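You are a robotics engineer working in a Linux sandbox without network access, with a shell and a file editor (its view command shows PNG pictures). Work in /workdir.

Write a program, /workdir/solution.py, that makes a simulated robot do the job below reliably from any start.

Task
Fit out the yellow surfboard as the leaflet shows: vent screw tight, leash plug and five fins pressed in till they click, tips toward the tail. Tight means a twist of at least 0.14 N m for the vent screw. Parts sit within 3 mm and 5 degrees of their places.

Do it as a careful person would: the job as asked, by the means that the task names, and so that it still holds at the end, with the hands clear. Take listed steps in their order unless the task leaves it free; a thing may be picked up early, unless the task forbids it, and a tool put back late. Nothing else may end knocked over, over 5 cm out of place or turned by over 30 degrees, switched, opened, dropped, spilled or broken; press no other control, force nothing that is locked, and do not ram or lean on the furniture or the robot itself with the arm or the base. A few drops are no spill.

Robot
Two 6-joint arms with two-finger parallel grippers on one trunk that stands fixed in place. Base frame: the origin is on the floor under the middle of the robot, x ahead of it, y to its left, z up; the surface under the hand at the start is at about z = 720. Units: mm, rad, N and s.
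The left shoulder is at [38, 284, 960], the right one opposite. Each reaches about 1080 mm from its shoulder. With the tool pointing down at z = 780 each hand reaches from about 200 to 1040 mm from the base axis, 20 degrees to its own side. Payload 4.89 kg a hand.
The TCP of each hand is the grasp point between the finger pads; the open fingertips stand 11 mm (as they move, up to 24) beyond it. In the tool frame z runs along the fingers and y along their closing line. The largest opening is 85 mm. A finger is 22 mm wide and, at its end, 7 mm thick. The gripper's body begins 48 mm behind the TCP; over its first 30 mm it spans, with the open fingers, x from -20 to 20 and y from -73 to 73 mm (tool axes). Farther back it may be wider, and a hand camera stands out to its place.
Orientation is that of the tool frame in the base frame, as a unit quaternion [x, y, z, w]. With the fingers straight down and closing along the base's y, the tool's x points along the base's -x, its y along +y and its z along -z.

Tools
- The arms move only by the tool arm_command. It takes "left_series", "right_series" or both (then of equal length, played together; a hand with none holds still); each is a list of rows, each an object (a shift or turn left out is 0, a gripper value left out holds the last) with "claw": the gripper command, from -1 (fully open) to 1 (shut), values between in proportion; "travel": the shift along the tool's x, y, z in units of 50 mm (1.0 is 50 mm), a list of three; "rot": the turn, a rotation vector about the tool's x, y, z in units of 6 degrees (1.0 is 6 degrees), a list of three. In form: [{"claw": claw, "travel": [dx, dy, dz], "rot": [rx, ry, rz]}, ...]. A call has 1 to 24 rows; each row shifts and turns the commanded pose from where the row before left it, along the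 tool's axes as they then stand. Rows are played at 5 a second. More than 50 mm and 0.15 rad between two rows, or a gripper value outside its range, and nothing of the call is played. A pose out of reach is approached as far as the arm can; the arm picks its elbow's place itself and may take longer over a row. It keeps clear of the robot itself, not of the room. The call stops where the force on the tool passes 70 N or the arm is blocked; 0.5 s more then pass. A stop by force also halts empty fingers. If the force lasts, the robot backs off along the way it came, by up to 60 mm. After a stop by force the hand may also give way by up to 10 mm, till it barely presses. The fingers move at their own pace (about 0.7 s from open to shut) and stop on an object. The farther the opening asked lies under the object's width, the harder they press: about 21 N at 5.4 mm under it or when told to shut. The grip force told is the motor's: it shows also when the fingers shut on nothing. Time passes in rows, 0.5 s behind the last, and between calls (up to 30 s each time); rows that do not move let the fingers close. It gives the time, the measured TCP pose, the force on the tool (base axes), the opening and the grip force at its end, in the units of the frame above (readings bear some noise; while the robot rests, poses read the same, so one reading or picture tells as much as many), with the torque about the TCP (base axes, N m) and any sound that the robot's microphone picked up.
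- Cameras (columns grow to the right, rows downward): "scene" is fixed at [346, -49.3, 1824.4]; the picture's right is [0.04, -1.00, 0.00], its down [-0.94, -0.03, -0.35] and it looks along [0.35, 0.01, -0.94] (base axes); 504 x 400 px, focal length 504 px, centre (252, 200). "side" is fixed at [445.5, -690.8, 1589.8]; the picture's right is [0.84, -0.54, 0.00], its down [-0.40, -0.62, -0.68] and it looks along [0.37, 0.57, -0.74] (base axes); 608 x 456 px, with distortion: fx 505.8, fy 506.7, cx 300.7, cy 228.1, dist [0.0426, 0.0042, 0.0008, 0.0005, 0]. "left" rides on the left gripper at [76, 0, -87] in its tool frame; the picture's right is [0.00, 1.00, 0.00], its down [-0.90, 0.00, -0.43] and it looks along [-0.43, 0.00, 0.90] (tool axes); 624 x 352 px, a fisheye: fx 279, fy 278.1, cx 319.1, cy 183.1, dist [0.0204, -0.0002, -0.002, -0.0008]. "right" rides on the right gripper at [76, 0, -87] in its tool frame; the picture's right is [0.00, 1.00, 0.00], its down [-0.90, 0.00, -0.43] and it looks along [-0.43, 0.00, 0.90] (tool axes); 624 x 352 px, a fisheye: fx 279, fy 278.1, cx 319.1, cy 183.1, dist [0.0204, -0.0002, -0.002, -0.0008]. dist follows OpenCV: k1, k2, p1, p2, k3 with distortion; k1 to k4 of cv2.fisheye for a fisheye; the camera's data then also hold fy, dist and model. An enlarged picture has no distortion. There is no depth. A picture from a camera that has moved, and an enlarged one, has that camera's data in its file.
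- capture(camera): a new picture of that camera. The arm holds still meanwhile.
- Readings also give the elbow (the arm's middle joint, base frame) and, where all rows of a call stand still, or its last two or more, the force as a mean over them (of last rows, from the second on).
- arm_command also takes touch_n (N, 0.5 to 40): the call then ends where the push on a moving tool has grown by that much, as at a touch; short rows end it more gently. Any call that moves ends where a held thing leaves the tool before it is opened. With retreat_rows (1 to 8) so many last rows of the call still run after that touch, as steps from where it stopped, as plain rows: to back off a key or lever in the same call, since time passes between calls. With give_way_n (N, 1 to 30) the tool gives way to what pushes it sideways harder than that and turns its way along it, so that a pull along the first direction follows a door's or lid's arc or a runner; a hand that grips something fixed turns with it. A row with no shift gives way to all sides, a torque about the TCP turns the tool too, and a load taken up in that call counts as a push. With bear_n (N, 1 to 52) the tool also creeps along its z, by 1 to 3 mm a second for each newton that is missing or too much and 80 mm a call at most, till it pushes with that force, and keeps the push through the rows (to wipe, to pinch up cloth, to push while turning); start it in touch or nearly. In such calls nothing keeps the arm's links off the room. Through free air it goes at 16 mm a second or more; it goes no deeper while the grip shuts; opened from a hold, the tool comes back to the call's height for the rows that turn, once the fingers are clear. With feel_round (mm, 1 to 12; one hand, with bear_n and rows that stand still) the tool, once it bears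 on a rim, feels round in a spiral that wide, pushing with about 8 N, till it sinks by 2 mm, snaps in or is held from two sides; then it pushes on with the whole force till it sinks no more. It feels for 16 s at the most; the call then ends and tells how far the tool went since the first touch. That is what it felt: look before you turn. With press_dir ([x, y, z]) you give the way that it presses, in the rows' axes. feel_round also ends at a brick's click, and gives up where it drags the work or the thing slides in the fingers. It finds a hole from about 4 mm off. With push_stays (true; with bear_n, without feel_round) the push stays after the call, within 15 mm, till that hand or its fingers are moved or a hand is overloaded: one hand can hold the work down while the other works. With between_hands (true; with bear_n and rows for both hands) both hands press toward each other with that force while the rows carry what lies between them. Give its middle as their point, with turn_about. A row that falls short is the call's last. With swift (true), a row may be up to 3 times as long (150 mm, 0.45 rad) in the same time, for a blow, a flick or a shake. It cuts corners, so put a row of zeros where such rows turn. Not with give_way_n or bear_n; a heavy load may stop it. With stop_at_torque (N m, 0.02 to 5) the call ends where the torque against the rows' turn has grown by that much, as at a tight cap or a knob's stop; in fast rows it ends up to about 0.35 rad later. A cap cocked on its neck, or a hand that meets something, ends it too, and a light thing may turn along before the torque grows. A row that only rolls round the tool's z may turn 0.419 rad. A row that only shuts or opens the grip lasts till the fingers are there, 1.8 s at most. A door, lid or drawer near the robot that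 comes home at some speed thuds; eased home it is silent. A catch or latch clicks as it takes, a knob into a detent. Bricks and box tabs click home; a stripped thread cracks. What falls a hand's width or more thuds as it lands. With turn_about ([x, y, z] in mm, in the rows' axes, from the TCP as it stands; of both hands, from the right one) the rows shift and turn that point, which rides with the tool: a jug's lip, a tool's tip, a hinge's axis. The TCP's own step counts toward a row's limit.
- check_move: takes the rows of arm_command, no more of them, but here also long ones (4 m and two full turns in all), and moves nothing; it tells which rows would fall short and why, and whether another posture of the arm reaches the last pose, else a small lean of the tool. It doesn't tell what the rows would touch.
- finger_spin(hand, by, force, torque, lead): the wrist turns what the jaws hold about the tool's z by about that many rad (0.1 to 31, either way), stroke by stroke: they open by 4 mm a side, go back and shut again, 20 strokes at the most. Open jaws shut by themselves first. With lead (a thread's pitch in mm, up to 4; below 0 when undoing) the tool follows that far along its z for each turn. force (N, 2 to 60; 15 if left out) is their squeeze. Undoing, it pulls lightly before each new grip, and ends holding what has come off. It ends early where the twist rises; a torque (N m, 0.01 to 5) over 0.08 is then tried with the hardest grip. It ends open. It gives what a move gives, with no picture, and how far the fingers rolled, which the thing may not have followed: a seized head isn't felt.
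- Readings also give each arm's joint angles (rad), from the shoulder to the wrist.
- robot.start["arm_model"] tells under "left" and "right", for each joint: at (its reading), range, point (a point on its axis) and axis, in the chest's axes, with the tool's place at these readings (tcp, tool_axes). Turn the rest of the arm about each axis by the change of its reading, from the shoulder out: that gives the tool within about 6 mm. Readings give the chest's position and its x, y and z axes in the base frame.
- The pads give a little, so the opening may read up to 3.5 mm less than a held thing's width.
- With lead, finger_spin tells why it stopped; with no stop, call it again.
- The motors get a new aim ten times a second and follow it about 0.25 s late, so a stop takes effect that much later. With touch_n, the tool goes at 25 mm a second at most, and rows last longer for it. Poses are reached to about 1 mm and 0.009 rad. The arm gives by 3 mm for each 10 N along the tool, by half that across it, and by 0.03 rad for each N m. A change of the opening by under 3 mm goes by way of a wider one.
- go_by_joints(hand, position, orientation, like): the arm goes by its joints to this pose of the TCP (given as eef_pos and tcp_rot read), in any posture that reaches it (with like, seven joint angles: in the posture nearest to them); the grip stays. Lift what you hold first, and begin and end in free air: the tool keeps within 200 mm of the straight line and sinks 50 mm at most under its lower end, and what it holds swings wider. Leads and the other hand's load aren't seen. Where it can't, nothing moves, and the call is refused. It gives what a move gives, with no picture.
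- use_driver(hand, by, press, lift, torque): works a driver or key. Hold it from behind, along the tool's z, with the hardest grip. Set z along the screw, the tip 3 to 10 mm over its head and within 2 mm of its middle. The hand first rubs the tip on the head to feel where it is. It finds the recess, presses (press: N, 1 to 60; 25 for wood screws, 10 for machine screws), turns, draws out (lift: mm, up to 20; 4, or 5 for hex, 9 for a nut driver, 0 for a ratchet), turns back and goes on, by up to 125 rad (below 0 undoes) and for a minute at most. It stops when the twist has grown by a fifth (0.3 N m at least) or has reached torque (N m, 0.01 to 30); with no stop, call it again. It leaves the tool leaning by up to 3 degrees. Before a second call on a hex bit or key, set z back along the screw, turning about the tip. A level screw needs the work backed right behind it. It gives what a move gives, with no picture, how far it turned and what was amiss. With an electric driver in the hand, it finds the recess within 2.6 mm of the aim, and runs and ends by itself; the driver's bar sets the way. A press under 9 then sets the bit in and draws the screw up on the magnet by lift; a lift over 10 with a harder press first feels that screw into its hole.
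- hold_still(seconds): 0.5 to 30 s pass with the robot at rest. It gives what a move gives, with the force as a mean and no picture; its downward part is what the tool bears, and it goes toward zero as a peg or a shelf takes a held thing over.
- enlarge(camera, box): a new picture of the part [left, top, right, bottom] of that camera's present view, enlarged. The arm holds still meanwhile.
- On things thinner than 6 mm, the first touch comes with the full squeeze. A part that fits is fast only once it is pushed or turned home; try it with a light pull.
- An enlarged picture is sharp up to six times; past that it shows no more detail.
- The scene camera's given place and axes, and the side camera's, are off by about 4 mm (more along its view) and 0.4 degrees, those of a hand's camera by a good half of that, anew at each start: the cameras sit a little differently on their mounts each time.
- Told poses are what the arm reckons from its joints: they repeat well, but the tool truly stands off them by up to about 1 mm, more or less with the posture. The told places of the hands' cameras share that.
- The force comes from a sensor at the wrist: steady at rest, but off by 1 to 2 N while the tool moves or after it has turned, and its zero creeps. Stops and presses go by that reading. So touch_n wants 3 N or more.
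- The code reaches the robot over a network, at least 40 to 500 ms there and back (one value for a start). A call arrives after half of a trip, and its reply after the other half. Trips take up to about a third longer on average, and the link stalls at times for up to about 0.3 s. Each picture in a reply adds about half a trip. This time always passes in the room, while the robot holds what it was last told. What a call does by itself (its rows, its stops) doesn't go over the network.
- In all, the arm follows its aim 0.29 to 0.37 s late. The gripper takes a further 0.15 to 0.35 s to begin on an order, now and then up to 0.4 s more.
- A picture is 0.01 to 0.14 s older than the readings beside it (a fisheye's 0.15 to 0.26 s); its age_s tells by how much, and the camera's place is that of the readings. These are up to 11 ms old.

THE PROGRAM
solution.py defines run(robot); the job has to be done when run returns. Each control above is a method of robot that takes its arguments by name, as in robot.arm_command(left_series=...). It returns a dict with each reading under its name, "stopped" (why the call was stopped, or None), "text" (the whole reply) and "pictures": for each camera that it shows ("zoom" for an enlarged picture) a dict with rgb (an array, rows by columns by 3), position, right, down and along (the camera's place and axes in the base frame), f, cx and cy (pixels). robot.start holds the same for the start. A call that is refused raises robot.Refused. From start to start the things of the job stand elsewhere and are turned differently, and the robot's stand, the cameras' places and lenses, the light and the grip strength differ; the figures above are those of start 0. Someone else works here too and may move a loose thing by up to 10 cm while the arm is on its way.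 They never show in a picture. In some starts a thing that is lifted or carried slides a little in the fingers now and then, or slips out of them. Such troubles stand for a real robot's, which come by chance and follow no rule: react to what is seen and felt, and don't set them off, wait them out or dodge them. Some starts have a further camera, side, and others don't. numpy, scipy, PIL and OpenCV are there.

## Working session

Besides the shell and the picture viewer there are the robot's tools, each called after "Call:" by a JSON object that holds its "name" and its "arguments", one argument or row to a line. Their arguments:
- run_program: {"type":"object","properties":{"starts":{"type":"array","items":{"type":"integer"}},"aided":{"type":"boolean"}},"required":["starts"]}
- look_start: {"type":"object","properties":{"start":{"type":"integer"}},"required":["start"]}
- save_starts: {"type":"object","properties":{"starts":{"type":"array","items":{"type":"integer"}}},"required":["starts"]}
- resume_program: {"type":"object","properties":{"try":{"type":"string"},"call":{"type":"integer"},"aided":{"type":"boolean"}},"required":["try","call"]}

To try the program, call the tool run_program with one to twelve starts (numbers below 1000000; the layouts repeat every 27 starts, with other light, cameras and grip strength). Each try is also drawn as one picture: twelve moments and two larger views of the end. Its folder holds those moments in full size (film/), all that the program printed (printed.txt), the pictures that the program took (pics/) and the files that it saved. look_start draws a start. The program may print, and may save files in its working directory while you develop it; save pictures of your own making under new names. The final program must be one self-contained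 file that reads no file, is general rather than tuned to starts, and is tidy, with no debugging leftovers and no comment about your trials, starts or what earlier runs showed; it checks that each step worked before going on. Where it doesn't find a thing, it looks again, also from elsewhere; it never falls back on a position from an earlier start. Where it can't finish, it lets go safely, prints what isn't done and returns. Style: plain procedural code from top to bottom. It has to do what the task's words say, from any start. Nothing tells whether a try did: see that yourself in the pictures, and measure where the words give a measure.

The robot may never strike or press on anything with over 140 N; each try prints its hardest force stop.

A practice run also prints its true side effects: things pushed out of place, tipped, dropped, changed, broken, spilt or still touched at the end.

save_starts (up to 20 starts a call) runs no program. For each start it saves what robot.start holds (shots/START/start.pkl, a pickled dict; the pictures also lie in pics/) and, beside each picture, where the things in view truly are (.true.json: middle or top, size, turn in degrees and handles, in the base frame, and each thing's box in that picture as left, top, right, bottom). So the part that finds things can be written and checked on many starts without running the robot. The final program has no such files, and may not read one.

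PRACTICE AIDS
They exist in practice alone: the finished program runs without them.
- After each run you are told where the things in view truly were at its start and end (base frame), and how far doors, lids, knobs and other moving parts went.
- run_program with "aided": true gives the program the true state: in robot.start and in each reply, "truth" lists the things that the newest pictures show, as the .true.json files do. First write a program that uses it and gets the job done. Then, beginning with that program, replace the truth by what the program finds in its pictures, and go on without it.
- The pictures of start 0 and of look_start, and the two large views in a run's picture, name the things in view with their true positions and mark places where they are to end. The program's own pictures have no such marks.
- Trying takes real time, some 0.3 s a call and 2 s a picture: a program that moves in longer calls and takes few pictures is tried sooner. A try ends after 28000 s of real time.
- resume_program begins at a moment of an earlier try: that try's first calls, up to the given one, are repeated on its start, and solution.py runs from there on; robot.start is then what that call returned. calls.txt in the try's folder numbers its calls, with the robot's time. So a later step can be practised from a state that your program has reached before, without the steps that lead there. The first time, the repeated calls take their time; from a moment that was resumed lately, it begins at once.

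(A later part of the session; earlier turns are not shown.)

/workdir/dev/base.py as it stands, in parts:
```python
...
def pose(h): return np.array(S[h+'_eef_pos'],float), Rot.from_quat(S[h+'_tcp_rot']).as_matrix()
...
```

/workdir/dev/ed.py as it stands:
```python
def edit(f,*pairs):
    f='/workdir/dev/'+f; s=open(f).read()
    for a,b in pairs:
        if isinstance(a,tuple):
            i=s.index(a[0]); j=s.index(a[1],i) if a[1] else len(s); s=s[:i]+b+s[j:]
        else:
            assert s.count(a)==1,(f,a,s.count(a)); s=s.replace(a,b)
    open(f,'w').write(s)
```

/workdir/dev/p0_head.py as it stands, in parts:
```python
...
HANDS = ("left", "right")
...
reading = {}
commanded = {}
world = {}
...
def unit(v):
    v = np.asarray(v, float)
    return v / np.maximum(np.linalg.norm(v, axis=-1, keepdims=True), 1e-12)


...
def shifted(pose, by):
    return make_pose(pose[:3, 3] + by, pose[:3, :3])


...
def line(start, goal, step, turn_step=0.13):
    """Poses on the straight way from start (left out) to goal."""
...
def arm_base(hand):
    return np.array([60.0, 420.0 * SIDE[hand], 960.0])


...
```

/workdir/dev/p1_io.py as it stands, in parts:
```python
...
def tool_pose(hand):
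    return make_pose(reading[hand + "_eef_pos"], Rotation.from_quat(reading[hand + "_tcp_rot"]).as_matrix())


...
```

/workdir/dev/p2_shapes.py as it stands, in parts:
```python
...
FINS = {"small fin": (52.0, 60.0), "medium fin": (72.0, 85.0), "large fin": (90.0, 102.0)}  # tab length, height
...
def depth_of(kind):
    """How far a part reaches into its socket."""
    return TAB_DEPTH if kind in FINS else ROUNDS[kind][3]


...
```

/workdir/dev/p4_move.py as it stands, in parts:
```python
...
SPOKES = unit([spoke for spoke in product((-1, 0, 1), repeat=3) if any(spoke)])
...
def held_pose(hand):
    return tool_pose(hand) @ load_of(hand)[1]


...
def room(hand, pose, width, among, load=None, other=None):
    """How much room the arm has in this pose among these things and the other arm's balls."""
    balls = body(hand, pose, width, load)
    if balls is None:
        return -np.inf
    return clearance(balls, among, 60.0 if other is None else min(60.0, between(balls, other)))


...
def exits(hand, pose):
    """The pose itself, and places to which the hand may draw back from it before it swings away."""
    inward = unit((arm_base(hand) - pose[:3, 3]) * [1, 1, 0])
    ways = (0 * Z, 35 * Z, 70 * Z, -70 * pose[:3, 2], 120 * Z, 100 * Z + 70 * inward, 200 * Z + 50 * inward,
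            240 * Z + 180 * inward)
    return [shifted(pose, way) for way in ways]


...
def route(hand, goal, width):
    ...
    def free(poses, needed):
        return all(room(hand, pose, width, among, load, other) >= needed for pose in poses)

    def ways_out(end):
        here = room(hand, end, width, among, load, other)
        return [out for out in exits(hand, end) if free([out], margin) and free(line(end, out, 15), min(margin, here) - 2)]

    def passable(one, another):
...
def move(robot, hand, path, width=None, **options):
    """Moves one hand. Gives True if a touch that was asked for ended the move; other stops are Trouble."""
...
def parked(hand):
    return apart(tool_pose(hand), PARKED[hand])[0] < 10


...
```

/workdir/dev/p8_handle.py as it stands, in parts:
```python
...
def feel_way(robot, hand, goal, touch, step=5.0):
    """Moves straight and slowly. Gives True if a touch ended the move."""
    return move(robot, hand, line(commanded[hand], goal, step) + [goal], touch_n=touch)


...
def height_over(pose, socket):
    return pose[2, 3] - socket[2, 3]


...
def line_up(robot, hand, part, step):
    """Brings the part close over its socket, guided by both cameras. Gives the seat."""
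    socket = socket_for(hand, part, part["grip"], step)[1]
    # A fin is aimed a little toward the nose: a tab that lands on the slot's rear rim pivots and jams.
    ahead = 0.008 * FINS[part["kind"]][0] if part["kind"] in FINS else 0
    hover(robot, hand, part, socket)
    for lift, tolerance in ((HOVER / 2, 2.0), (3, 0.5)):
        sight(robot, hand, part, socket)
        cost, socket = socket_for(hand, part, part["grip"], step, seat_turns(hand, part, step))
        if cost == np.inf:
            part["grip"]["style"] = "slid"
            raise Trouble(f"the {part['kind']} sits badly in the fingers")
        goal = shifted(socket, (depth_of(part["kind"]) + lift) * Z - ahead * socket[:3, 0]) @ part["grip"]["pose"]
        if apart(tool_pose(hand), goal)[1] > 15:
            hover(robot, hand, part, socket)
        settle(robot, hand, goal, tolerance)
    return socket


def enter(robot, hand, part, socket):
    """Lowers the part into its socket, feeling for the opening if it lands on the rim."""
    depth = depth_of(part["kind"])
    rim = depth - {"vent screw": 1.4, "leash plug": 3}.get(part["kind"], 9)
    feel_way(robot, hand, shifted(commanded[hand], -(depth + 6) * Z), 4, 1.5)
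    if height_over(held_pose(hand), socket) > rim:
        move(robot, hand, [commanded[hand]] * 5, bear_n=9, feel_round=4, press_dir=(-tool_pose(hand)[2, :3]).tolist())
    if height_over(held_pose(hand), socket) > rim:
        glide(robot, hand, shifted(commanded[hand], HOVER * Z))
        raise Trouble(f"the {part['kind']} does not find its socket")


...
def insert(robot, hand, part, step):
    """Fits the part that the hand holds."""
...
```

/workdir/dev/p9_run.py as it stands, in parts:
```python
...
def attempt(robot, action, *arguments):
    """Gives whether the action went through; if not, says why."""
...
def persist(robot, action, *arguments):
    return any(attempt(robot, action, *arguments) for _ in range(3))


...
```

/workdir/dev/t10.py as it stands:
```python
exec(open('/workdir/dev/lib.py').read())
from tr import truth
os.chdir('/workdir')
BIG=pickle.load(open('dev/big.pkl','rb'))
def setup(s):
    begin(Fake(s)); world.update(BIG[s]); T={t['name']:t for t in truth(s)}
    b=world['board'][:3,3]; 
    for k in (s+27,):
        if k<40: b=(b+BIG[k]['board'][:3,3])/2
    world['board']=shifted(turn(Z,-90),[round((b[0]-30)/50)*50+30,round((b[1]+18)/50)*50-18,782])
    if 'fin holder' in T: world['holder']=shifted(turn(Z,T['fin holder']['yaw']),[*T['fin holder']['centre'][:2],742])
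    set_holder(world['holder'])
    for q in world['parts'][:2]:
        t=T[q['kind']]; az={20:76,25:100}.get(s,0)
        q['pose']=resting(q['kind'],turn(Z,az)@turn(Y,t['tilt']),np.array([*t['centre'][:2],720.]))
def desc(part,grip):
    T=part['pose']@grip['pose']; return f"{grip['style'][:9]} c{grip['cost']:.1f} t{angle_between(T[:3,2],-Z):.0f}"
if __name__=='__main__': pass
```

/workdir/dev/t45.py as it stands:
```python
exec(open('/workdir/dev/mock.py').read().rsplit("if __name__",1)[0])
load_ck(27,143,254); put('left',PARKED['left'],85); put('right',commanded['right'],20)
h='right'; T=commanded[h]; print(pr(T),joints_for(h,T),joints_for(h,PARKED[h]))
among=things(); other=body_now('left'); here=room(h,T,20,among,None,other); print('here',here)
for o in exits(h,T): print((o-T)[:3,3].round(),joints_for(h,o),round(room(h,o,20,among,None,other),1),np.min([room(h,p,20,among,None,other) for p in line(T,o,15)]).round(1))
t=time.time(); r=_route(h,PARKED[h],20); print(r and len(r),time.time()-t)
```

```bash
cd /workdir/dev; cat p5_find.py p6_locate.py
```

```text
# ---------------------------------------------------------------- finding the board, the holder and the leaflet

GRAIN = 5.0
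PLAN = np.stack(np.meshgrid(np.arange(420, 1220, GRAIN), np.arange(-560, 640, GRAIN), [0.0]), -1)[:, :, 0]
LOOKOUTS = [("right", 640, -220, -20), ("left", 640, 180, -20), ("right", 720, -200, 15), ("left", 720, 120, 15),
            ("right", 800, 0, -10)]  # hand, x, y, tilt


def overviews(robot, near=(0, 0)):
    """Pictures of the whole table, from one place after another; the hands begin near this point."""
    for hand in HANDS:
        park(robot, hand)
    for camera in world["lens"]:
        if camera not in HANDS:
            yield capture(robot, camera)
    for hand, x, y, tilt in sorted(LOOKOUTS, key=lambda lookout: np.linalg.norm(np.subtract(lookout[1:3], near[:2]))):
        park(robot, OTHER[hand])
        travel(robot, hand, pointing_down([x, y, 1060], 180) @ turn(Y, tilt), 85)
        yield capture(robot, hand)


def from_above(view, kind, z):
    """A plan of where this colour shows, if all of it lay at height z."""
    pixels = project(view, PLAN + z * Z)
    return sample(evidence(view, kind), pixels) * in_picture(view, pixels)


def stencil(outlines, degrees, rim):
    """A filter that gives 1 where the turned outlines are filled and a rim round them is empty."""
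    half = int((max(np.linalg.norm(corners, axis=1).max() for corners in outlines) + 1.5 * rim) / GRAIN)
    inside = np.zeros((2 * half + 1, 2 * half + 1), np.uint8)
    for corners in outlines:
        cv2.fillConvexPoly(inside, np.int32((apply(turn(Z, degrees), corners)[:, :2] / GRAIN + half) * 8), 1, shift=3)
    around = cv2.dilate(inside, np.ones((3, 3), np.uint8), iterations=int(rim / GRAIN)) - inside
    return np.float32(inside / inside.sum() - around / around.sum())


def best_match(layers, z, needed):
    """The pose at which the layers (plan, outlines, rim, weight) match best, if they match well enough."""
    def score_at(degrees):
        scores = sum(weight * cv2.filter2D(plan, -1, stencil(outlines, degrees, rim), borderType=cv2.BORDER_CONSTANT)
                     for plan, outlines, rim, weight in layers) / sum(layer[3] for layer in layers)
        return scores.max(), degrees, np.unravel_index(scores.argmax(), scores.shape)

    rough = max(score_at(degrees) for degrees in range(-180, 180, 6))[1]
    score, degrees, cell = max(score_at(degrees) for degrees in range(rough - 4, rough + 5))
    return shifted(turn(Z, degrees), PLAN[cell] + z * Z) if score > needed else None


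def find_board(view):
    """The board, by the pattern of its dark sockets."""
    return best_match([(-from_above(view, "board", DECK_Z), FLANGES, 10, 1)], DECK_Z, 0.35)


def slot_in_holder(index):
    return make_pose([HOLDER_SLOT_X, HOLDER_SLOTS[index][1], 0])


def find_holder(view):
    """The holder, by its wood and the row of coloured fins that are still in it."""
    wood, layers = from_above(view, "holder", HOLDER_TOP), []
    for kind, (tab, height) in FINS.items():
        outlines = [apply(slot_in_holder(part["slot"]), plate(0.8 * tab, 16, 0))
                    for part in world["parts"] if part["kind"] == kind and part["slot"] is not None]
        if outlines:
            layers.append((from_above(view, kind, HOLDER_TOP + 0.3 * height), outlines, 60, 1))
            wood = np.maximum(wood, from_above(view, kind, HOLDER_TOP))
    return best_match(layers + [(wood, [plate(*HOLDER_SIZE, 0)], 15, 3)], HOLDER_TOP, 0.45)


def find_leaflet(view):
    """The leaflet, by the pale rim of its sheet."""
    def rim(out):
        ups, acrosses = np.linspace(20, 277, 7), np.linspace(-190, 190, 11)
        return np.vstack([sheet([-out], acrosses), sheet(ups, [-210 - out, 210 + out]), sheet([297 + out], acrosses[::2])])

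    places = PLAN[::2, 80::2].reshape(-1, 1, 3) + TABLE_Z * Z
    pale, best = cv2.GaussianBlur(evidence(view, "pale"), (0, 0), 1.5), (0.3, None)
    for degrees in range(-39, 40, 3):
        inner, outer = (project(view, places + apply(turn(Z, degrees), rim(out))) for out in (-9, 10))
        steps = np.clip(sample(pale, inner) - sample(pale, outer), -1, 1) * in_picture(view, inner) * in_picture(view, outer)
        scores = steps.mean(1)
        if scores.max() > best[0]:
            best = scores.max(), shifted(turn(Z, degrees), places[scores.argmax(), 0])
    return best[1]


def set_holder(pose):
    world["holder"] = pose
    for part in world["parts"]:
        if part["slot"] is not None:
            part.update(pose=pose @ slot_in_holder(part["slot"]), sure=False)


def survey(robot):
    """Finds the large things, looking from more places until all are found."""
    for view in overviews(robot):
        for name, find in (("board", find_board), ("holder", find_holder), ("leaflet", find_leaflet)):
            if world[name] is None:
                world[name] = find(view)
        if all(world[name] is not None for name in ("board", "holder", "leaflet")):
            break
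    if world["board"] is None or world["holder"] is None:
        raise Trouble("the board or the fin holder is nowhere to be seen")
    set_holder(world["holder"])
    for part in world["parts"]:
        part["near"] = world["holder"][:3, 3]


# ---------------------------------------------------------------- calibrating the cameras on the board

def fit_board(views, board, mount, mount_freedom, board_freedom, reach):
    """Fits the board's pose and the offset of the camera that took the views to the rims of the sockets."""
    def state(step):
        offset = mount + (step * scale)[:6]
        return [dict(view, pose=nudged(view["told"], offset)) for view in views], nudged(board, (step * scale)[6:]), offset

    def errors(step):
        moved, pose, _ = state(step)
        return np.concatenate([misfit(view, pose, match) for view, match in zip(moved, matches)])

    scale = np.concatenate([mount_freedom, board_freedom]) * np.tile(np.repeat([1, np.pi / 180], 3), 2)
    step = np.zeros(12)
    for reach_now in np.geomspace(reach, 1.0, 5):
        moved, pose, _ = state(step)
        matches = [match_edges(view, pose, reach_now) for view in moved]
        step = robust_steps(errors, step, max(0.3, reach_now / 3))
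    moved, pose, offset = state(step)
    return pose, offset, support(moved, pose)


def calibrate(robot, hand):
    """Looks at the sockets from four sides, to learn how the hand's camera sits and where this arm finds the board."""
    target = apply(world["board"], [-130 if hand == "left" else -80, 0, 0])
    inward = unit((arm_base(hand) - target) * [1, 1, 0])
    home = np.degrees(np.arctan2(inward[1], inward[0]))
    views = []
    for azimuth, elevation in ((-70, 65), (0, 88), (0, 45), (70, 65)):
        toward = bearing(home + azimuth, elevation)
        poses = [looking(target + 240 * toward + nearer * inward, target, heading(home + azimuth)) for nearer in range(0, 250, 30)]
        poses = [pose for pose in poses if room(hand, pose, 85, things()) > 35]
        if poses:
            travel(robot, hand, poses[0], 85)
            views.append(aimed(capture(robot, hand), "socket", FLANGES))
    for reach in (14, 25):
        board, mount, share = fit_board(views, world["board"], np.zeros(6), [3, 3, 3, 0.4, 0.4, 0.4], [10, 10, 1, 0.02, 0.02, 2], reach)
        if len(views) >= 3 and share > 0.6:
            world["board"], world["board_by"][hand], world["mount"][hand] = board, board, mount
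            return
    raise Trouble(f"the {hand} camera cannot make out the sockets")


# ---------------------------------------------------------------- finding and measuring the parts

LEANING = {"vent screw": 48, "leash plug": 60}  # tilt at which a round part rests on its head's rim and its shank


def middle(kind):
    return np.array([0, 0, 0.3 * FINS[kind][1] if kind in FINS else 3])


def extent(kind):
    return 0.62 * FINS[kind][1] + 17 if kind in FINS else 21


def surface_under(point):
    """The height of the deck, the holder or the table, whichever comes first below the point."""
    for name, height in (("board", DECK_Z), ("holder", HOLDER_TOP)):
        if height < point[2] + 3 and clearance(np.array([[*point[:2], height - 7, 0]]), [(name, world[name])]) < 0:
            return height
    return TABLE_Z


def resting(kind, attitude, place):
    """The part in this attitude, with its middle over the place and its lowest corner on it."""
    shift = place - apply(attitude, middle(kind))
    shift[2] = place[2] - apply(attitude, np.vstack(SHAPES[kind]))[:, 2].min()
    return shifted(attitude, shift)


def in_sight(eye, point, among, robot_balls):
    along = np.arange(6, np.linalg.norm(eye - point) - 30, 4)[:, None]
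    ray = np.hstack([point + along * unit(eye - point), 0 * along])
    return clearance(ray, among, 1.0) > 0 and between(ray, robot_balls) > 0


def covered(view, part, centre):
    """A mask of what the hands and the other parts hide of this part, or of what could be taken for it."""
    mask, eye = blank(view), view["pose"][:3, 3]
    for hand in HANDS:
        draw_balls(view, hand_now(hand), mask)
    if part["kind"] == "large fin":
        draw_pieces(view, STRAP, world["board"], mask)
    for other in world["parts"]:
        if other is not part and other["pose"] is not None:
            toward = apply(other["pose"], middle(other["kind"])) - eye
            nearer = np.linalg.norm(toward) < np.linalg.norm(centre - eye)
            if unit(toward) @ view["pose"][:3, 2] > 0.7 and (nearer or other["kind"] == part["kind"]):
                mask |= cv2.dilate(draw_pieces(view, SHAPES[other["kind"]], other["pose"], blank(view)), np.ones((7, 7)))
    return mask


def look_at(robot, camera, part, centre, radius):
    view = close_up(robot, camera, centre, radius)
    return aimed(view, part["kind"], None, covered(view, part, centre), tops())


def viewpoint(hand, points, share, part, distances, elevations, dislike):
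    """The handiest pose from which the hand's camera has a free view of this share of the points, or None."""
    target, now, options = points.mean(0), arm_joints(hand), []
    for distance, elevation, azimuth, side in product(distances, elevations, range(0, 360, 20), (0, 60, -60, 180)):
        toward = bearing(azimuth, elevation)
        pose = looking(target + distance * toward, target, apply(turn(toward, side), bearing(azimuth, elevation - 90)))
        joints = joints_for(hand, pose)
        if joints is not None and dislike(toward) < np.inf:
            cost = 0.5 * np.abs(joints - now).max() + dislike(toward) + distance / 400 + 0.2 * part["tried"][azimuth]
            options.append((cost, len(options), azimuth, pose))
    other, bare, among = body_now(OTHER[hand]), body_now(OTHER[hand], False), things(but=part)
    for _, _, azimuth, pose in sorted(options):
        eye = apply(pose, CAMERA_IN_TOOL[:3, 3])
        if (room(hand, pose, 85, things(), None, other) > 40
                and np.mean([in_sight(eye, point, among, bare) for point in points]) >= share):
            part["tried"][azimuth] += 1
            return pose
    return None


def two_views(robot, part, centre, radius):
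    """Close pictures of a place from two directions, by whichever hand gets there; none if the place cannot be seen."""
    def dislike(toward):
        angles = [angle_between(toward, view["pose"][:3, 3] - centre) for view in views]
        hidden = under(tops(), centre + 250 * toward, centre + 16 * SPOKES[SPOKES[:, 2] > -0.6]).mean()
        return np.inf if angles and min(angles) < 35 else 4 * hidden + sum(abs(angle - 60) / 100 for angle in angles)

    views, hands = [], sorted(HANDS, key=lambda hand: np.linalg.norm(centre - arm_base(hand)) - 100 * (hand == "left"))
    ways = (centre[None], 1, (45, 60, 75)), (centre + ring(0.5 * extent(part["kind"]), 0, 8), 0.25, (30, 45, 60, 75))
    for (points, share, elevations), hand in product(ways, hands):
        if np.linalg.norm(tool_pose(OTHER[hand])[:3, 3] - centre) < 350:
            park(robot, OTHER[hand])
        while len(views) < 2:
            pose = viewpoint(hand, points, share, part, (170 + radius, 250 + radius), elevations, dislike)
            if pose is None:
                break
            travel(robot, hand, pose, 85)
            views.append(look_at(robot, hand, part, centre, radius))
        if len(views) == 2:
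            return views
    return []


def candidates(view, part):
    """Places on the table, the holder or the deck where a view shows something like this part, the likeliest first."""
    kind, found = part["kind"], []
    eye, among, near = view["pose"][:3, 3], things(but=part), part["near"]
    robot_balls = np.vstack([body_now(hand) for hand in HANDS])
    image = evidence(view, kind) * (1 - draw_balls(view, robot_balls, covered(view, part, eye), 10) if kind in FINS else 1)
    image = cv2.GaussianBlur(np.maximum(image, np.median(image)), (0, 0), 2.5 / pixel_size(view, near))
    for surface in (TABLE_Z, HOLDER_TOP, DECK_Z):
        places = PLAN + (surface + (18 if kind in FINS else 12)) * Z
        pixels = project(view, places)
        plan = cv2.GaussianBlur(sample(image, pixels), (0, 0), 0.25 * extent(kind) / GRAIN)
        around = np.sort([ndimage.shift(plan, way[:2] / GRAIN, order=0, mode="nearest") for way in ring(1.4 * extent(kind), 0, 12)], axis=0)
        blobs = (plan - around[-4 if kind in FINS else -2]) * in_picture(view, pixels, 8)
        for cell in np.argwhere((blobs == ndimage.maximum_filter(blobs, 7)) & (blobs > 0.1)):
            place = places[tuple(cell)]
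            if surface_under(place) != surface or under(tops(), eye, place[None])[0]:
                continue
            if kind in FINS or clearance(np.append(place, 0)[None], among) > 2 and in_sight(eye, place, among, robot_balls):
                found.append((blobs[tuple(cell)] / (1 + np.sum((place - near) ** 2) / 400 ** 2), place))
    return [place for _, place in sorted(found, key=lambda candidate: -candidate[0])]


def round_guesses(views, kind, place):
    """Likely poses of a round part near a place: upright, upside down, leaning or lying."""
    ground = np.append(place[:2], surface_under(place))
    attitudes = [turn(Y, 0), turn(Y, 180)] + [turn(Z, azimuth) @ turn(Y, tilt)
                                              for tilt in (LEANING[kind], 90) for azimuth in range(0, 360, 15)]
    shifts = np.stack(np.meshgrid(np.arange(-21, 22, 1.5), np.arange(-21, 22, 1.5), [0]), -1).reshape(-1, 3)
    return scan(views, [resting(kind, attitude, ground) for attitude in attitudes], shifts, 1.0)[:6]


def colour_patch(view, kind, place):
    """The patch of the fin's colour that is large and near the place: its mask, its centre and its area in pixels."""
    coloured = np.uint8(evidence(view, kind) > 0.4) & 1 - view["hidden"]
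    joined = cv2.dilate(coloured, np.ones((3, 3), np.uint8), iterations=int(4 / pixel_size(view, place)))
    count, labels, stats, centres = cv2.connectedComponentsWithStats(joined)
    off = np.linalg.norm(centres - project(view, place), axis=1) * pixel_size(view, place)
    best = np.argmax(stats[:, 4] * (np.arange(count) > 0) / (40 + off) ** 2)
    return np.float32(coloured * (labels == best)), centres[best], np.sum(coloured[labels == best])


def fin_guesses(views, kind, place):
    """Likely poses of a fin in any attitude near a place: random ones, bred to cover its patches of colour."""
    def overlap(turns, centres):
        total = 0
        for view, (patch, _, pixels) in zip(views, patches):
            spots = project(view, centres[:, None] + (points - points.mean(0)) @ turns.transpose(0, 2, 1))
            filled, unknown = sample(patch, spots).mean(1), (sample(view["hidden"], spots) | ~in_picture(view, spots)).mean(1)
            shown = area * (np.abs(turns[:, :, 1] @ unit(centre - view["pose"][:3, 3])) + 0.08) / pixel_size(view, centre) ** 2
            total = total + np.minimum(filled * shown, pixels) / (np.maximum(1 - filled - 0.8 * unknown, 0) * shown + pixels)
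        return total

    patches = [colour_patch(view, kind, place) for view in views]
    views, patches = [view for view, patch in zip(views, patches) if patch[2]], [patch for patch in patches if patch[2]]
    if not views:
        return []
    places = place + np.stack(np.meshgrid(*[np.arange(-90, 91, 4.0)] * 3), -1).reshape(-1, 3)
    misses = sum(((project(view, places) - patch[1]) ** 2).sum(1) * pixel_size(view, place) ** 2 for view, patch in zip(views, patches))
    centre = places[np.argmin(misses + 0.02 * ((places - place) ** 2).sum(1))]
    points, area = fin_area(kind, 0.09 * FINS[kind][1])
    draw = np.random.default_rng(0)
    turns, centres = Rotation.random(8000, random_state=0).as_matrix(), centre + 8 * draw.normal(size=(8000, 3))
    best = np.argsort(-overlap(turns, centres))[:100]
    for spread in np.geomspace(16, 2, 14):
        steps = spread * draw.normal(size=(100, 25, 6)) * (np.arange(25) > 0)[:, None]
        turns = (Rotation.from_rotvec(steps[..., :3].reshape(-1, 3), degrees=True).as_matrix() @ turns[best].repeat(25, 0))
        centres = centres[best].repeat(25, 0) + 0.5 * steps[..., 3:].reshape(-1, 3)
        scores = overlap(turns, centres)
        best = scores.reshape(100, 25).argmax(1) + 25 * np.arange(100)
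    guesses = []
    for index in best[np.argsort(-scores[best])]:
        pose = make_pose(centres[index], turns[index]) @ make_pose(-points.mean(0))
        if all(apart(pose, guess)[1] > 12 for guess in guesses):
            guesses.append(pose)
    return guesses[:8]


def laid_flat(kind, pose):
    """A fin's pose, tipped by the shortest way until it lies flat on what is under it."""
    centre = apply(pose, middle(kind))
    attitude = frame((0, 0, 0), pose[:3, 2] * [1, 1, 0] + 1e-3 * X, np.copysign(1, pose[2, 1]) * Z)
    return resting(kind, attitude, np.append(centre[:2], surface_under(centre)))


def measure(views, part, place):
    """The pose of a part near a place that fits the views best, and the share of its outline that they bear out."""
    kind, before = part["kind"], [] if part["pose"] is None else [part["pose"]]
    if kind in FINS:
        propped = best_fit(views, before + fin_guesses(views, kind, place), [15] * 6, 8, enough=0.8)
        guesses = [] if propped[1] is None else [laid_flat(kind, propped[1])]
    else:
        guesses = round_guesses(views, kind, place)
        propped = best_fit(views, before + guesses, [4, 4, 4, 20, 20, 0], 4)
    settled = best_fit(views, guesses, [4, 4, 2, 0.3, 0.3, 12], 3, make_pose(place))
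    return propped if propped[0] > settled[0] + (0.05 if kind in FINS else 0.15) else settled


def examine(robot, part, place, doubt):
    """Looks closely at a place, and once more if a fin shows there but poorly. If the part is there, notes its pose and gives True."""
    kind = part["kind"]
    views = two_views(robot, part, place, extent(kind) + doubt)
    share, pose = measure(views, part, place) if views else (0, None)
    if kind in FINS and 0.25 < share < 0.8:
        place = apply(pose, middle(kind))
        more = two_views(robot, part, place, extent(kind) + 30)
        fits = [measure(some, part, place) for some in (more, views + more) if more]
        share, pose = max([(share, pose)] + fits, key=lambda fit: fit[0])
    if share < (0.6 if kind in FINS else 0.72):
        return False
    part.update(pose=pose if kind in FINS else levelled(pose), sure=True)
    return True


def levelled(pose):
    """A round part's pose, turned about its axis so that its y axis lies level."""
    return frame(pose[:3, 3], pose[:3, 2], np.cross(Z, pose[:3, 2]) + 1e-3 * Y)


def examine_holder(robot):
    """Measures the holder by the fins that stand in it. Gives whether they are there."""
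    fins = [part for part in world["parts"] if part["slot"] is not None]
    centre = np.mean([apply(part["pose"], middle(part["kind"])) for part in fins], axis=0)
    views = []
    for view in two_views(robot, fins[len(fins) // 2], centre + 25 * Z, 70 + 15 * len(fins)):
        for kind in {part["kind"] for part in fins}:
            blades = [apply(slot_in_holder(part["slot"]), piece) for part in fins if part["kind"] == kind
                      for piece in SHAPES[kind][1:]]
            views.append(aimed(view, kind, blades))
    if not views:
        raise Trouble("no clear view of the fin holder")
    guesses = [shifted(world["holder"], way) for way in (0 * X, 14 * X, -14 * X, 14 * Y, -14 * Y)]
    share, pose = best_fit(views, guesses, [15, 15, 1, 0.05, 0.05, 4], 14, enough=0.6)
    if share > 0.4:
        set_holder(pose)
        for part in fins:
            part["sure"] = True
    return share > 0.4


def locate_in_holder(robot, part):
    """Makes sure of a fin's place in the holder, which may have been moved."""
    if part["sure"] or examine_holder(robot):
        return
    for view in overviews(robot):
        holder = find_holder(view)
        if holder is not None:
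            set_holder(holder)
            if examine_holder(robot):
                return
    part.update(slot=None, pose=None)
    raise Trouble(f"the {part['kind']} is not in the holder")


def locate(robot, part):
    """Finds a loose part: where it was last, or else on pictures from more and more places."""
    tried = []
    if part["pose"] is not None:
        if part["sure"] or examine(robot, part, apply(part["pose"], middle(part["kind"])), 25):
            return
        part.update(pose=None, near=part["pose"][:3, 3])
    for view in overviews(robot, part["near"]):
        for place in candidates(view, part)[:3]:
            if all(np.linalg.norm(place - old) > 20 for old in tried):
                tried.append(place)
                if examine(robot, part, place, 60 if part["kind"] in FINS else 25):
                    return
    raise Trouble(f"the {part['kind']} is nowhere to be seen")
```

```bash
cd /workdir/dev; grep -n "exits(" p*.py mock.py; cat > /tmp/e1.py <<'EOF'
import sys; sys.path.insert(0,'/workdir/dev')
from ed import edit
edit('p4_move.py',
('''    """The pose itself, and places to which the hand may draw back from it before it swings away."""
    inward = unit((arm_base(hand) - pose[:3, 3]) * [1, 1, 0])
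    ways = (0 * Z, 35 * Z, 70 * Z, -70 * pose[:3, 2], 120 * Z, 100 * Z + 70 * inward, 200 * Z + 50 * inward,
            240 * Z + 180 * inward)
    return [shifted(pose, way) for way in ways]
''','''    """Poses to which the hand may draw back before it swings away: the usual ones, and others all round."""
    inward = unit((arm_base(hand) - pose[:3, 3]) * [1, 1, 0])
    usual = (0 * Z, 35 * Z, 70 * Z, -70 * pose[:3, 2], 120 * Z, 100 * Z + 70 * inward, 200 * Z + 50 * inward,
             240 * Z + 180 * inward)
    all_round = [length * pose[:3, :3] @ spoke for length in (50, 110) for spoke in SPOKES if spoke[2] <= 0]
    return [[shifted(pose, way) for way in ways] for ways in (usual, all_round)]
'''),
('''        here = room(hand, end, width, among, load, other)
        return [out for out in exits(hand, end) if free([out], margin) and free(line(end, out, 15), min(margin, here) - 2)]
''','''        needed = min(margin, room(hand, end, width, among, load, other)) - 2
        for choice in exits(hand, end):
            usable = list(islice((out for out in choice if free([out], margin) and free(line(end, out, 15), needed)), 8))
            if usable:
                return usable
        return []
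'''))
edit('p9_run.py',
('''    for hand in HANDS:
        persist(robot, park, hand)
    left_over = [part["kind"] for part in world["parts"] if not part["fitted"]]
''','''    for hand in 3 * HANDS:
        attempt(robot, park, hand)
    left_over = [part["kind"] for part in world["parts"] if not part["fitted"]]
    left_over += [f"taking the {hand} hand away" for hand in HANDS if not parked(hand)]
'''))
edit('p8_handle.py',
('''def enter(robot, hand, part, socket):
    """Lowers the part into its socket, feeling for the opening if it lands on the rim."""
    depth = depth_of(part["kind"])
    rim = depth - {"vent screw": 1.4, "leash plug": 3}.get(part["kind"], 9)
    feel_way(robot, hand, shifted(commanded[hand], -(depth + 6) * Z), 4, 1.5)
    if height_over(held_pose(hand), socket) > rim:
        move(robot, hand, [commanded[hand]] * 5, bear_n=9, feel_round=4, press_dir=(-tool_pose(hand)[2, :3]).tolist())
    if height_over(held_pose(hand), socket) > rim:
''','''def enter(robot, hand, part, socket, clicks):
    """Lowers the part into its socket, feeling for the opening if it lands on the rim."""
    def on_rim():
        return reading["clicks"] == clicks and height_over(held_pose(hand), socket) > rim

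    depth = depth_of(part["kind"])
    rim = depth - {"vent screw": 1.4, "leash plug": 3}.get(part["kind"], 9)
    feel_way(robot, hand, shifted(commanded[hand], -(depth + 6) * Z), 4, 1.5)
    if on_rim():
        move(robot, hand, [commanded[hand]] * 5, bear_n=9, feel_round=4, press_dir=(-tool_pose(hand)[2, :3]).tolist())
    if on_rim():
'''),
('''    enter(robot, hand, part, socket)
''','''    enter(robot, hand, part, socket, clicks)
'''),
('''    ahead = 0.008 * FINS[part["kind"]][0] if part["kind"] in FINS else 0
''','''    ahead = 0.5 if part["kind"] in FINS else 0
'''))
EOF
python3 /tmp/e1.py; sed -i 's/^for o in exits(h,T)/for o in exits(h,T)[0]/' t45.py; ./mk log; time python3 t45.py
```

```text
p4_move.py:111:def exits(hand, pose):
p4_move.py:160:        return [out for out in exits(hand, end) if free([out], margin) and free(line(end, out, 15), min(margin, here) - 2)]
2163 solution.py
[635.7 270.9 873.7] x[ 0.01  1.   -0.01] z[-0.01 -0.01 -1.  ] [0.73 1.23 0.3  1.52 1.57 2.31] [-0.63 -0.14  1.94  1.8   1.57 -0.63]
here 7.036672077997789
[0. 0. 0.] [0.73 1.23 0.3  1.52 1.57 2.31] 7.0 7.0
[ 0.  0. 35.] None -inf -inf
[ 0.  0. 70.] None -inf -inf
[ 1.  1. 70.] None -inf -inf
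[  0.   0. 120.] None -inf -inf
[-45. -54. 100.] [0.71 0.89 0.71 1.58 1.57 2.3 ] 60.0 2.3
[-32. -38. 200.] None -inf -inf
[-115. -138.  240.] [0.69 0.54 0.94 1.47 1.57 2.27] 60.0 2.2
31 0.4105658531188965
real	0m1.389s
user	0m1.464s
sys	0m0.097s
```

```bash
cd /workdir/dev; cat p7_plan.py
```

```text
# ---------------------------------------------------------------- choosing grips
# A grip is the tool's pose in the part's frame, with the part's width there and the opening to come in with.

MID_AIR = make_pose([0, 0, 2000])
HOVER = 20.0
FIRM = ("faces", "axial")  # the grips with which a part can be fitted
STAGING = [(-45, -55), (-165, -40), (-45, 55)]


def make_grip(style, point, approach, closing, depth, width, spare, cost):
    """The fingertips go by depth beyond the point."""
    pose = frame(point, approach, closing) @ make_pose([0, 0, depth - fingertip(width)])
    return {"style": style, "pose": pose, "width": width, "open": min(width + 2 * spare, 85), "cost": cost}


def round_grips(kind):
    radius, height, _, length = ROUNDS[kind]
    for spin in range(0, 360, 15):
        across = heading(spin + 90)
        for spare in (8, 4):
            yield make_grip("axial", Z * height / 2, -Z, across, height / 2 - 3.2, 2 * radius, spare, 0.6 - spare / 15)
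        for lean, side, depth in product((15, 30, 45, 60, 75, 90, 105, 120, 135, 150, 180), (1, -1), (7, 4)):
            for along in (0, -7, 7) if 60 <= lean <= 120 and depth == 4 else (0,):
                cost = 1.5 - depth / 14 + abs(np.sin(np.radians(lean))) / 2 + abs(along) / 14
                yield make_grip(f"lean {lean} {side} {depth} {along}", Z * (height / 2 + along), -bearing(spin, 90 - lean),
                                side * across, depth, 2 * radius, 6, cost)
        for side in (1, -1):
            yield make_grip(f"ends {side}", Z * (height - length) / 2, heading(spin), side * Z, 7, height + length, 6, 3)


def face_grips(kind):
    height = FINS[kind][1]
    cells, area = fin_area(kind, 2.5)
    thickest = np.abs(cells[:, 0] - np.dot([0.65, 0.35], blade_edges(kind, cells[:, 2]))) < 2
    for point, lean, side in product(fin_area(kind, 0.13 * height)[0], range(-180, 180, 15), (1, -1)):
        grip = make_grip("faces", point, -bearing(0, 90 + lean), side * Y, 12, 6, 7, 0)
        x, _, z = apply(inverse(grip["pose"]), cells).T
        pad = (np.abs(x) < 11) & (z < 24) & (z > -12)
        if pad.mean() * area > 380:
            centre = cells[pad].mean(0)
            grip["cost"] = (0.05 * abs(centre[0]) + centre[2] / height + 0.01 * abs(lean) + 1.2 - pad.mean() * area / 700
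                            + 0.4 * (not thickest[pad].any()))
            yield grip


def spans(kind):
    """Places where parallel fingers can pinch a fin by its edges: middle, closing direction, width and cost."""
    cells, options = fin_area(kind, 0.7)[0], []
    offsets, angles = np.arange(-90, 90, 2), np.arange(-95, 96, 5)
    ends = np.full((2, len(angles), len(offsets)), np.nan)
    for row, angle in enumerate(angles):
        along, _, across = apply(turn(Y, -angle), cells).T
        for column, offset in enumerate(offsets):
            if np.sum(np.abs(across - offset) < 6) > 200:
                strip = along[np.abs(across - offset) < 11]
                ends[:, row, column] = strip.min(), strip.max()
    widths = ends[1] - ends[0] + 0.7
    for row, column in np.argwhere(widths[1:-1] < 76) + [1, 0]:
        width, to_fin = widths[row, column], turn(Y, angles[row])
        centre = apply(to_fin, [ends[:, row, column].mean(), 0, offsets[column]])
        wedge = np.max(width - widths[row, column - 1:column + 2]) / 2
        turned = [np.interp(apply(turn(Y, -angles[k]), centre)[2], offsets, widths[k]) for k in (row - 1, row + 1)]
        twist = np.max(width - np.append(turned, width)) / (np.radians(5) * width)
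        cost = 2 * wedge + 3 * twist + abs(offsets[column] - (cells @ to_fin[:3, 2]).mean()) / 50 + max(abs(angles[row]) - 50, 0) / 50
        if cost < 1.65 and width > 48 and (centre[2] < 0 or np.sum(np.linalg.norm(cells - centre, axis=1) < 6) > 215):
            options.append((centre, to_fin[:3, 0], width, cost))
    chosen = []
    for option in sorted(options, key=lambda option: option[3]):
        if all(np.linalg.norm(option[0] - other[0]) > 0.1 * (150 - FINS[kind][1]) or abs(option[1] @ other[1]) < 0.95 for other in chosen):
            chosen.append(option)
    return chosen


def edge_grips(kind):
    for (centre, closing, width, cost), face, side, spare in product(spans(kind), (1, -1), (1, -1), (8, 4)):
        yield make_grip("edges", centre, face * Y, side * closing, 0, width, spare, 2 + cost + 0.5 * (spare < 8))


@lru_cache(maxsize=None)
def grips(kind):
    """All grips that leave the part itself room between the open fingers, the best first."""
    fitting = [grip for grip in (round_grips if kind in ROUNDS else face_grips)(kind)
               if clearance(placed(MID_AIR @ grip["pose"], hand_balls(round(grip["open"]))), [(kind, MID_AIR)]) > 3]
    if kind in FINS:
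        fitting += edge_grips(kind)
    return sorted(fitting, key=lambda grip: grip["cost"])


def backed(pose, by):
    return shifted(pose, -by * pose[:3, 2])


def strain(hand, checks, other=None):
    """What speaks against these (pose, opening, things): little room, or joints near their ends. Infinite if ruled out."""
    cost = 0.0
    for pose, width, among in checks:
        space = room(hand, pose, width, among, None, other)
        if space < 1:
            return np.inf
        joints = joints_for(hand, pose)
        slack = np.minimum(joints - JOINT_LOW, JOINT_HIGH - joints).min()
        cost = max(cost, 0.2 * max(0, 6 - space) + 3 * max(0, 0.3 - slack))
    return cost


def picking_cost(hand, part, grip, pose):
    """What speaks against taking the part from this pose with this grip; grips that were tried before count as worse."""
    tool, others, tries = pose @ grip["pose"], things(but=part), part["tried"][hand, grip["style"], grip["width"]]
    if tool[2, 2] > -0.3 or (grip["style"] == "edges" and part["misses"] > 1):
        return np.inf
    among = others if grip["style"] == "edges" else others + [(part["kind"], pose)]
    checks = ([(tool, grip["width"], others)] + [(backed(tool, by), grip["open"], among) for by in (0, 50, 17, 34)]
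              + [(shifted(tool, by * Z), grip["width"], others) for by in (25, 60)])
    return grip["cost"] + 0.4 * tries + strain(hand, checks)


def place_strain(hand, part, grip, pose, lift):
    """The strain of setting the part down in this pose, coming from so far above, and of letting go."""
    tool, others = pose @ grip["pose"], things(but=part)
    if tool[2, 2] > -0.3:
        return np.inf
    return strain(hand, [(backed(tool, by), grip["open"], others) for by in (0, 20)]
                  + [(shifted(tool, by * Z), grip["width"], others) for by in (0, lift)])


def socket_for(hand, part, grip, step, spins=None):
    """The strain of fitting the part with this grip, and the seat as it suits the hand best.

    A fin that is already in the hand may lean a little if the arm would fall short otherwise.
    """
    kind = part["kind"]
    crooked = np.linalg.norm(inverse(grip["pose"])[:2, 3]) > 2.5 or angle_between(grip["pose"][:3, 2], -Z) > 5
    if grip["style"] not in FIRM or (kind == "vent screw" and crooked):
        return np.inf, None
    options, leans = [], (0, 1.5, -1.5) if kind in FINS and grip is part["grip"] else (0,)
    for spin, lean in product(spins or ((0,) if kind in FINS else range(0, 360, 30)), leans):
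        pose = seat(step, hand) @ turn(Z, spin) @ turn(X, lean)
        joints = joints_for(hand, pose @ grip["pose"])
        if joints is not None:
            cost = place_strain(hand, part, grip, shifted(pose, 3 * Z * (kind in ROUNDS)), depth_of(kind) + HOVER)
            options.append((cost + abs(lean) + 0.1 * abs(joints[5]) * (kind in ROUNDS), pose))
    return min(options, key=lambda option: option[0], default=(np.inf, None))


def stage_for(hand, part, grip):
    """The strain and the pose for standing a round part upright on the deck."""
    options = []
    for azimuth, (x, y) in product(range(0, 360, 20), STAGING if part["kind"] in ROUNDS else []):
        pose = resting(part["kind"], turn(Z, azimuth), apply(world["board_by"].get(hand, world["board"]), [x, y, 0]))
        cost, tool = place_strain(hand, part, grip, pose, HOVER), pose @ grip["pose"]
        if cost < np.inf:
            options.append((cost + 1 + tool[2, 2] + 0.1 * abs(joints_for(hand, tool)[5]), pose))
    return min(options, key=lambda option: option[0], default=(np.inf, None))


def fingers_clear(grip, taken, margin):
    """Whether two hands can come and go with these grips on one part."""
    giving = np.vstack([placed(backed(grip["pose"], by), hand_balls(round(width)))
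                        for by, width in ((0, grip["width"]), (0, grip["open"]), (25, grip["open"]))])
    return all(between(giving, placed(backed(taken["pose"], by), hand_balls(round(taken["open"])))) > margin for by in (0, 25))


def meeting(giver, part, grip, taken):
    """The part's pose in the air at which one hand can pass it to the other with these grips, or None."""
    taker, kind = OTHER[giver], part["kind"]
    approaches = grip["pose"][:3, 2], taken["pose"][:3, 2]
    pair = frame(np.zeros(3), approaches[0] - approaches[1], approaches[0] + approaches[1] + 0.01 * grip["pose"][:3, 1])
    others = things(but=part)
    ways = sorted(product((0, 25, -25, 50, -50), (0, 30, -30, 60, -60, 120, -120, 180), (0, 25, -25), (0, 90), (0, -120, 100), (900, 970)),
                  key=lambda way: sum(map(abs, way[:5])) + way[5])
    for azimuth, roll, pitch, nearer, aside, height in ways:
        place = world["board"][:3, 3] * [1, 1, 0] + [-30 - nearer, 50 + aside, height]
        pose = frame(place, bearing(azimuth - 90 * SIDE[giver], pitch), -Z) @ turn(Z, roll) @ inverse(pair) @ make_pose(-middle(kind))
        tools = [(giver, pose @ grip["pose"]), (taker, pose @ taken["pose"])]
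        if all(joints_for(hand, backed(tool, by)) is not None for hand, tool in tools for by in (0, 60)):
            bodies = [body(hand, tool, 30) for hand, tool in tools]
            if (all(balls is not None for balls in bodies) and clearance(np.vstack(bodies + [placed(pose, FILLINGS[kind])]), others) > 22
                    and between(*(balls[balls[:, 3] > 30] for balls in bodies)) > 40
                    and all(strain(hand, [(backed(tool, by), 30, others) for by in (0, 60)]) < 0.4 for hand, tool in tools)):
                return pose
    return None


def relay(part, step, starts, margin):
    """The cheapest series of hands and grips that begins with one of the starts (hand, grip, cost) and passes the part on
    until it can be fitted, or stood on the deck. None if there is none."""
    def ending(hand, grip):
        key = hand, id(grip) if part["kind"] in FINS else grip["style"]
        if key not in known:
            known[key] = socket_for(hand, part, grip, step)[0]
            known[key] = known[key] if known[key] < np.inf else 2 + stage_for(hand, part, grip)[0]
        return known[key]

    def passable(one, another):
        (giver, grip, _), (_, taken, _) = stops[one], stops[another]
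        return fingers_clear(grip, taken, margin) and meeting(giver, part, grip, taken) is not None

    known = {}
    stops = starts + [(hand, grip, grip["cost"]) for hand in HANDS for grip in grips(part["kind"]) if grip["style"] in FIRM]
    sides, costs = np.array([(SIDE[hand], cost) for hand, _, cost in stops]).T
    wrists = np.array([apply(grip["pose"], -100 * Z) for _, grip, _ in stops])
    pads = np.array([apply(grip["pose"], 12 * Z) for _, grip, _ in stops])
    begins = np.arange(len(stops)) < len(starts)
    likely = (sides[:, None] != sides) & ~begins & (cdist(wrists, wrists) > 85) & (cdist(pads, pads) > 22 * (part["kind"] in FINS))
    last = np.array([np.inf if begin_here else ending(*stop[:2]) for begin_here, stop in zip(begins, stops)])
    way = shortest_way(np.where(likely, 4 + costs, np.inf), np.where(begins, costs, np.inf), last, passable, 60000)
    return way and [stops[k][:2] for k in way]


def cheapest(part, outlook):
    """The hand and grip for which the grip, the picking and what has to follow cost least, or None."""
    best, known = (np.inf, None), {}
    for grip in grips(part["kind"]):
        for hand in HANDS:
            key = hand, id(grip) if part["kind"] in FINS else grip["style"]
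            if grip["cost"] + known.get(key, 0) < best[0]:
                cost = picking_cost(hand, part, grip, part["pose"])
                if cost < best[0]:
                    known[key] = known[key] if key in known else outlook(hand, grip)
                    best = min(best, (cost + known[key], (hand, grip)), key=lambda option: option[0])
    return best[1]


def choose_grip(part, step):
    """A hand and grip that can fit the part directly, or by way of the deck or of the other hand, or else just lift it; or None."""
    choice = (cheapest(part, lambda hand, grip: socket_for(hand, part, grip, step)[0])
              or cheapest(part, lambda hand, grip: stage_for(hand, part, grip)[0]))
    if choice:
        return choice
    starts = [(hand, grip, picking_cost(hand, part, grip, part["pose"])) for hand in HANDS for grip in grips(part["kind"])]
    starts = sorted((start for start in starts if start[2] < np.inf), key=lambda start: start[2])
    return (relay(part, step, starts, 6) or starts)[0][:2] if starts else None


def presses(part):
    """Hands and tool poses that set shut fingertips on the part, the most upright and central ones first."""
    kind, pose, others = part["kind"], part["pose"], things(but=part)
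    centre = apply(pose, middle(kind))
    if kind in FINS:
        points = sorted(apply(pose, fin_area(kind, 12)[0]) + 3 * Z, key=lambda point: np.linalg.norm(point - centre))
    else:
        points = [np.append(centre[:2], apply(pose, np.vstack(SHAPES[kind]))[:, 2].max())]
    points = [point for point in points if clearance(np.append(point + 12 * Z, 6)[None], others) > 0]
    leans = [(0, 0)] + list(product((20, 40, 55), range(0, 360, 45)))
    for (tilt, azimuth), roll in product(leans, range(0, 360, 30)):
        tool = turn(heading(azimuth), tilt) @ pointing_down((0, 0, 0), roll)
        tips = placed(tool, hand_balls(0))
        tip = tips[tips[:, 2] < tips[:, 2].min() + 0.5].mean(0)
        for hand in HANDS:
            tools = (shifted(tool, point - tip[:3] + tip[3] * Z) for point in points)
            free = (tool for tool in tools if strain(hand, [(backed(tool, by), 0, others) for by in (0, 30)]) < np.inf)
            yield from ((hand, tool) for tool in islice(free, 2))


def choose_drag(part):
    """The hand, its pose and the shift with which to drag a part to where it can be grasped, or at least to more room."""
    kind, pose, others = part["kind"], part["pose"], things(but=part)
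    centre, options = apply(pose, middle(kind)), []
    walls = [thing for thing in others if thing[0] != "board" or kind in ROUNDS]
    handy = [grip for grip in grips(kind) if grip["style"] == "edges"] or grips(kind)[::20]
    least = min(clearance(placed(pose, FILLINGS[kind]), walls), 0) - 3
    for azimuth in range(0, 360, 20):
        for length in (20, 40, 60, 80, 110, 140, 170, 200):
            way = length * heading(azimuth)
            goal = laid_flat(kind, shifted(pose, way)) if kind in FINS else shifted(pose, way)
            if (clearance(placed(shifted(pose, way), FILLINGS[kind]), walls) < least or (centre + way)[0] < world["board"][0, 3] - 165
                    or surface_under(centre + way) < surface_under(centre) == DECK_Z):
                break
            cost = min(picking_cost(hand, part, grip, goal) for hand in HANDS for grip in handy)
            space = clearance(placed(shifted(goal, 30 * Z), FILLINGS[kind]), others, 30)
            cost = min(cost + length / 100, 12 - length / 100) - space / 20
            options.append((cost + 2 * part["tried"]["drag", azimuth], azimuth, way))
    starts = list(islice(presses(part), 150))
    for _, azimuth, way in sorted(options, key=lambda option: option[0]):
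        shares = np.linspace(1, 0, int(np.linalg.norm(way) / 15) + 1, endpoint=False)
        for hand, tool in starts:
            checks = [(shifted(tool, share * way), 0, others) for share in shares] + [(backed(shifted(tool, way), 30), 0, others)]
            if strain(hand, checks) < np.inf:
                part["tried"]["drag", azimuth] += 1
                return hand, tool, way
    raise Trouble(f"no hand can get at the {kind}")
```

```bash
cd /workdir/dev; (timeout 500 python3 mock.py 8 6 > /tmp/m1.txt 2>&1 &) ; timeout 500 python3 mock.py 20 9 2>&1 | tail -5 | cut -c1-300; sleep 20; tail -5 /tmp/m1.txt | cut -c1-300
```

```text
    ~~~~~~^^^^^^^^^^^^^^^^^^^^^^^^^
  File "/workdir/dev/p8_handle.py", line 316, in insert
    enter(robot, hand, part, socket, clicks)
    ~~~~~^^^^^^^^^^^^^^^^^^^^^^^^^^^^^^^^^^^
TypeError: enter() takes 4 positional arguments but 5 were given
    ~~~~~~^^^^^^^^^^^^^^^^^^^^^^^^^
  File "/workdir/dev/p8_handle.py", line 316, in insert
    enter(robot, hand, part, socket, clicks)
    ~~~~~^^^^^^^^^^^^^^^^^^^^^^^^^^^^^^^^^^^
TypeError: enter() takes 4 positional arguments but 5 were given
```

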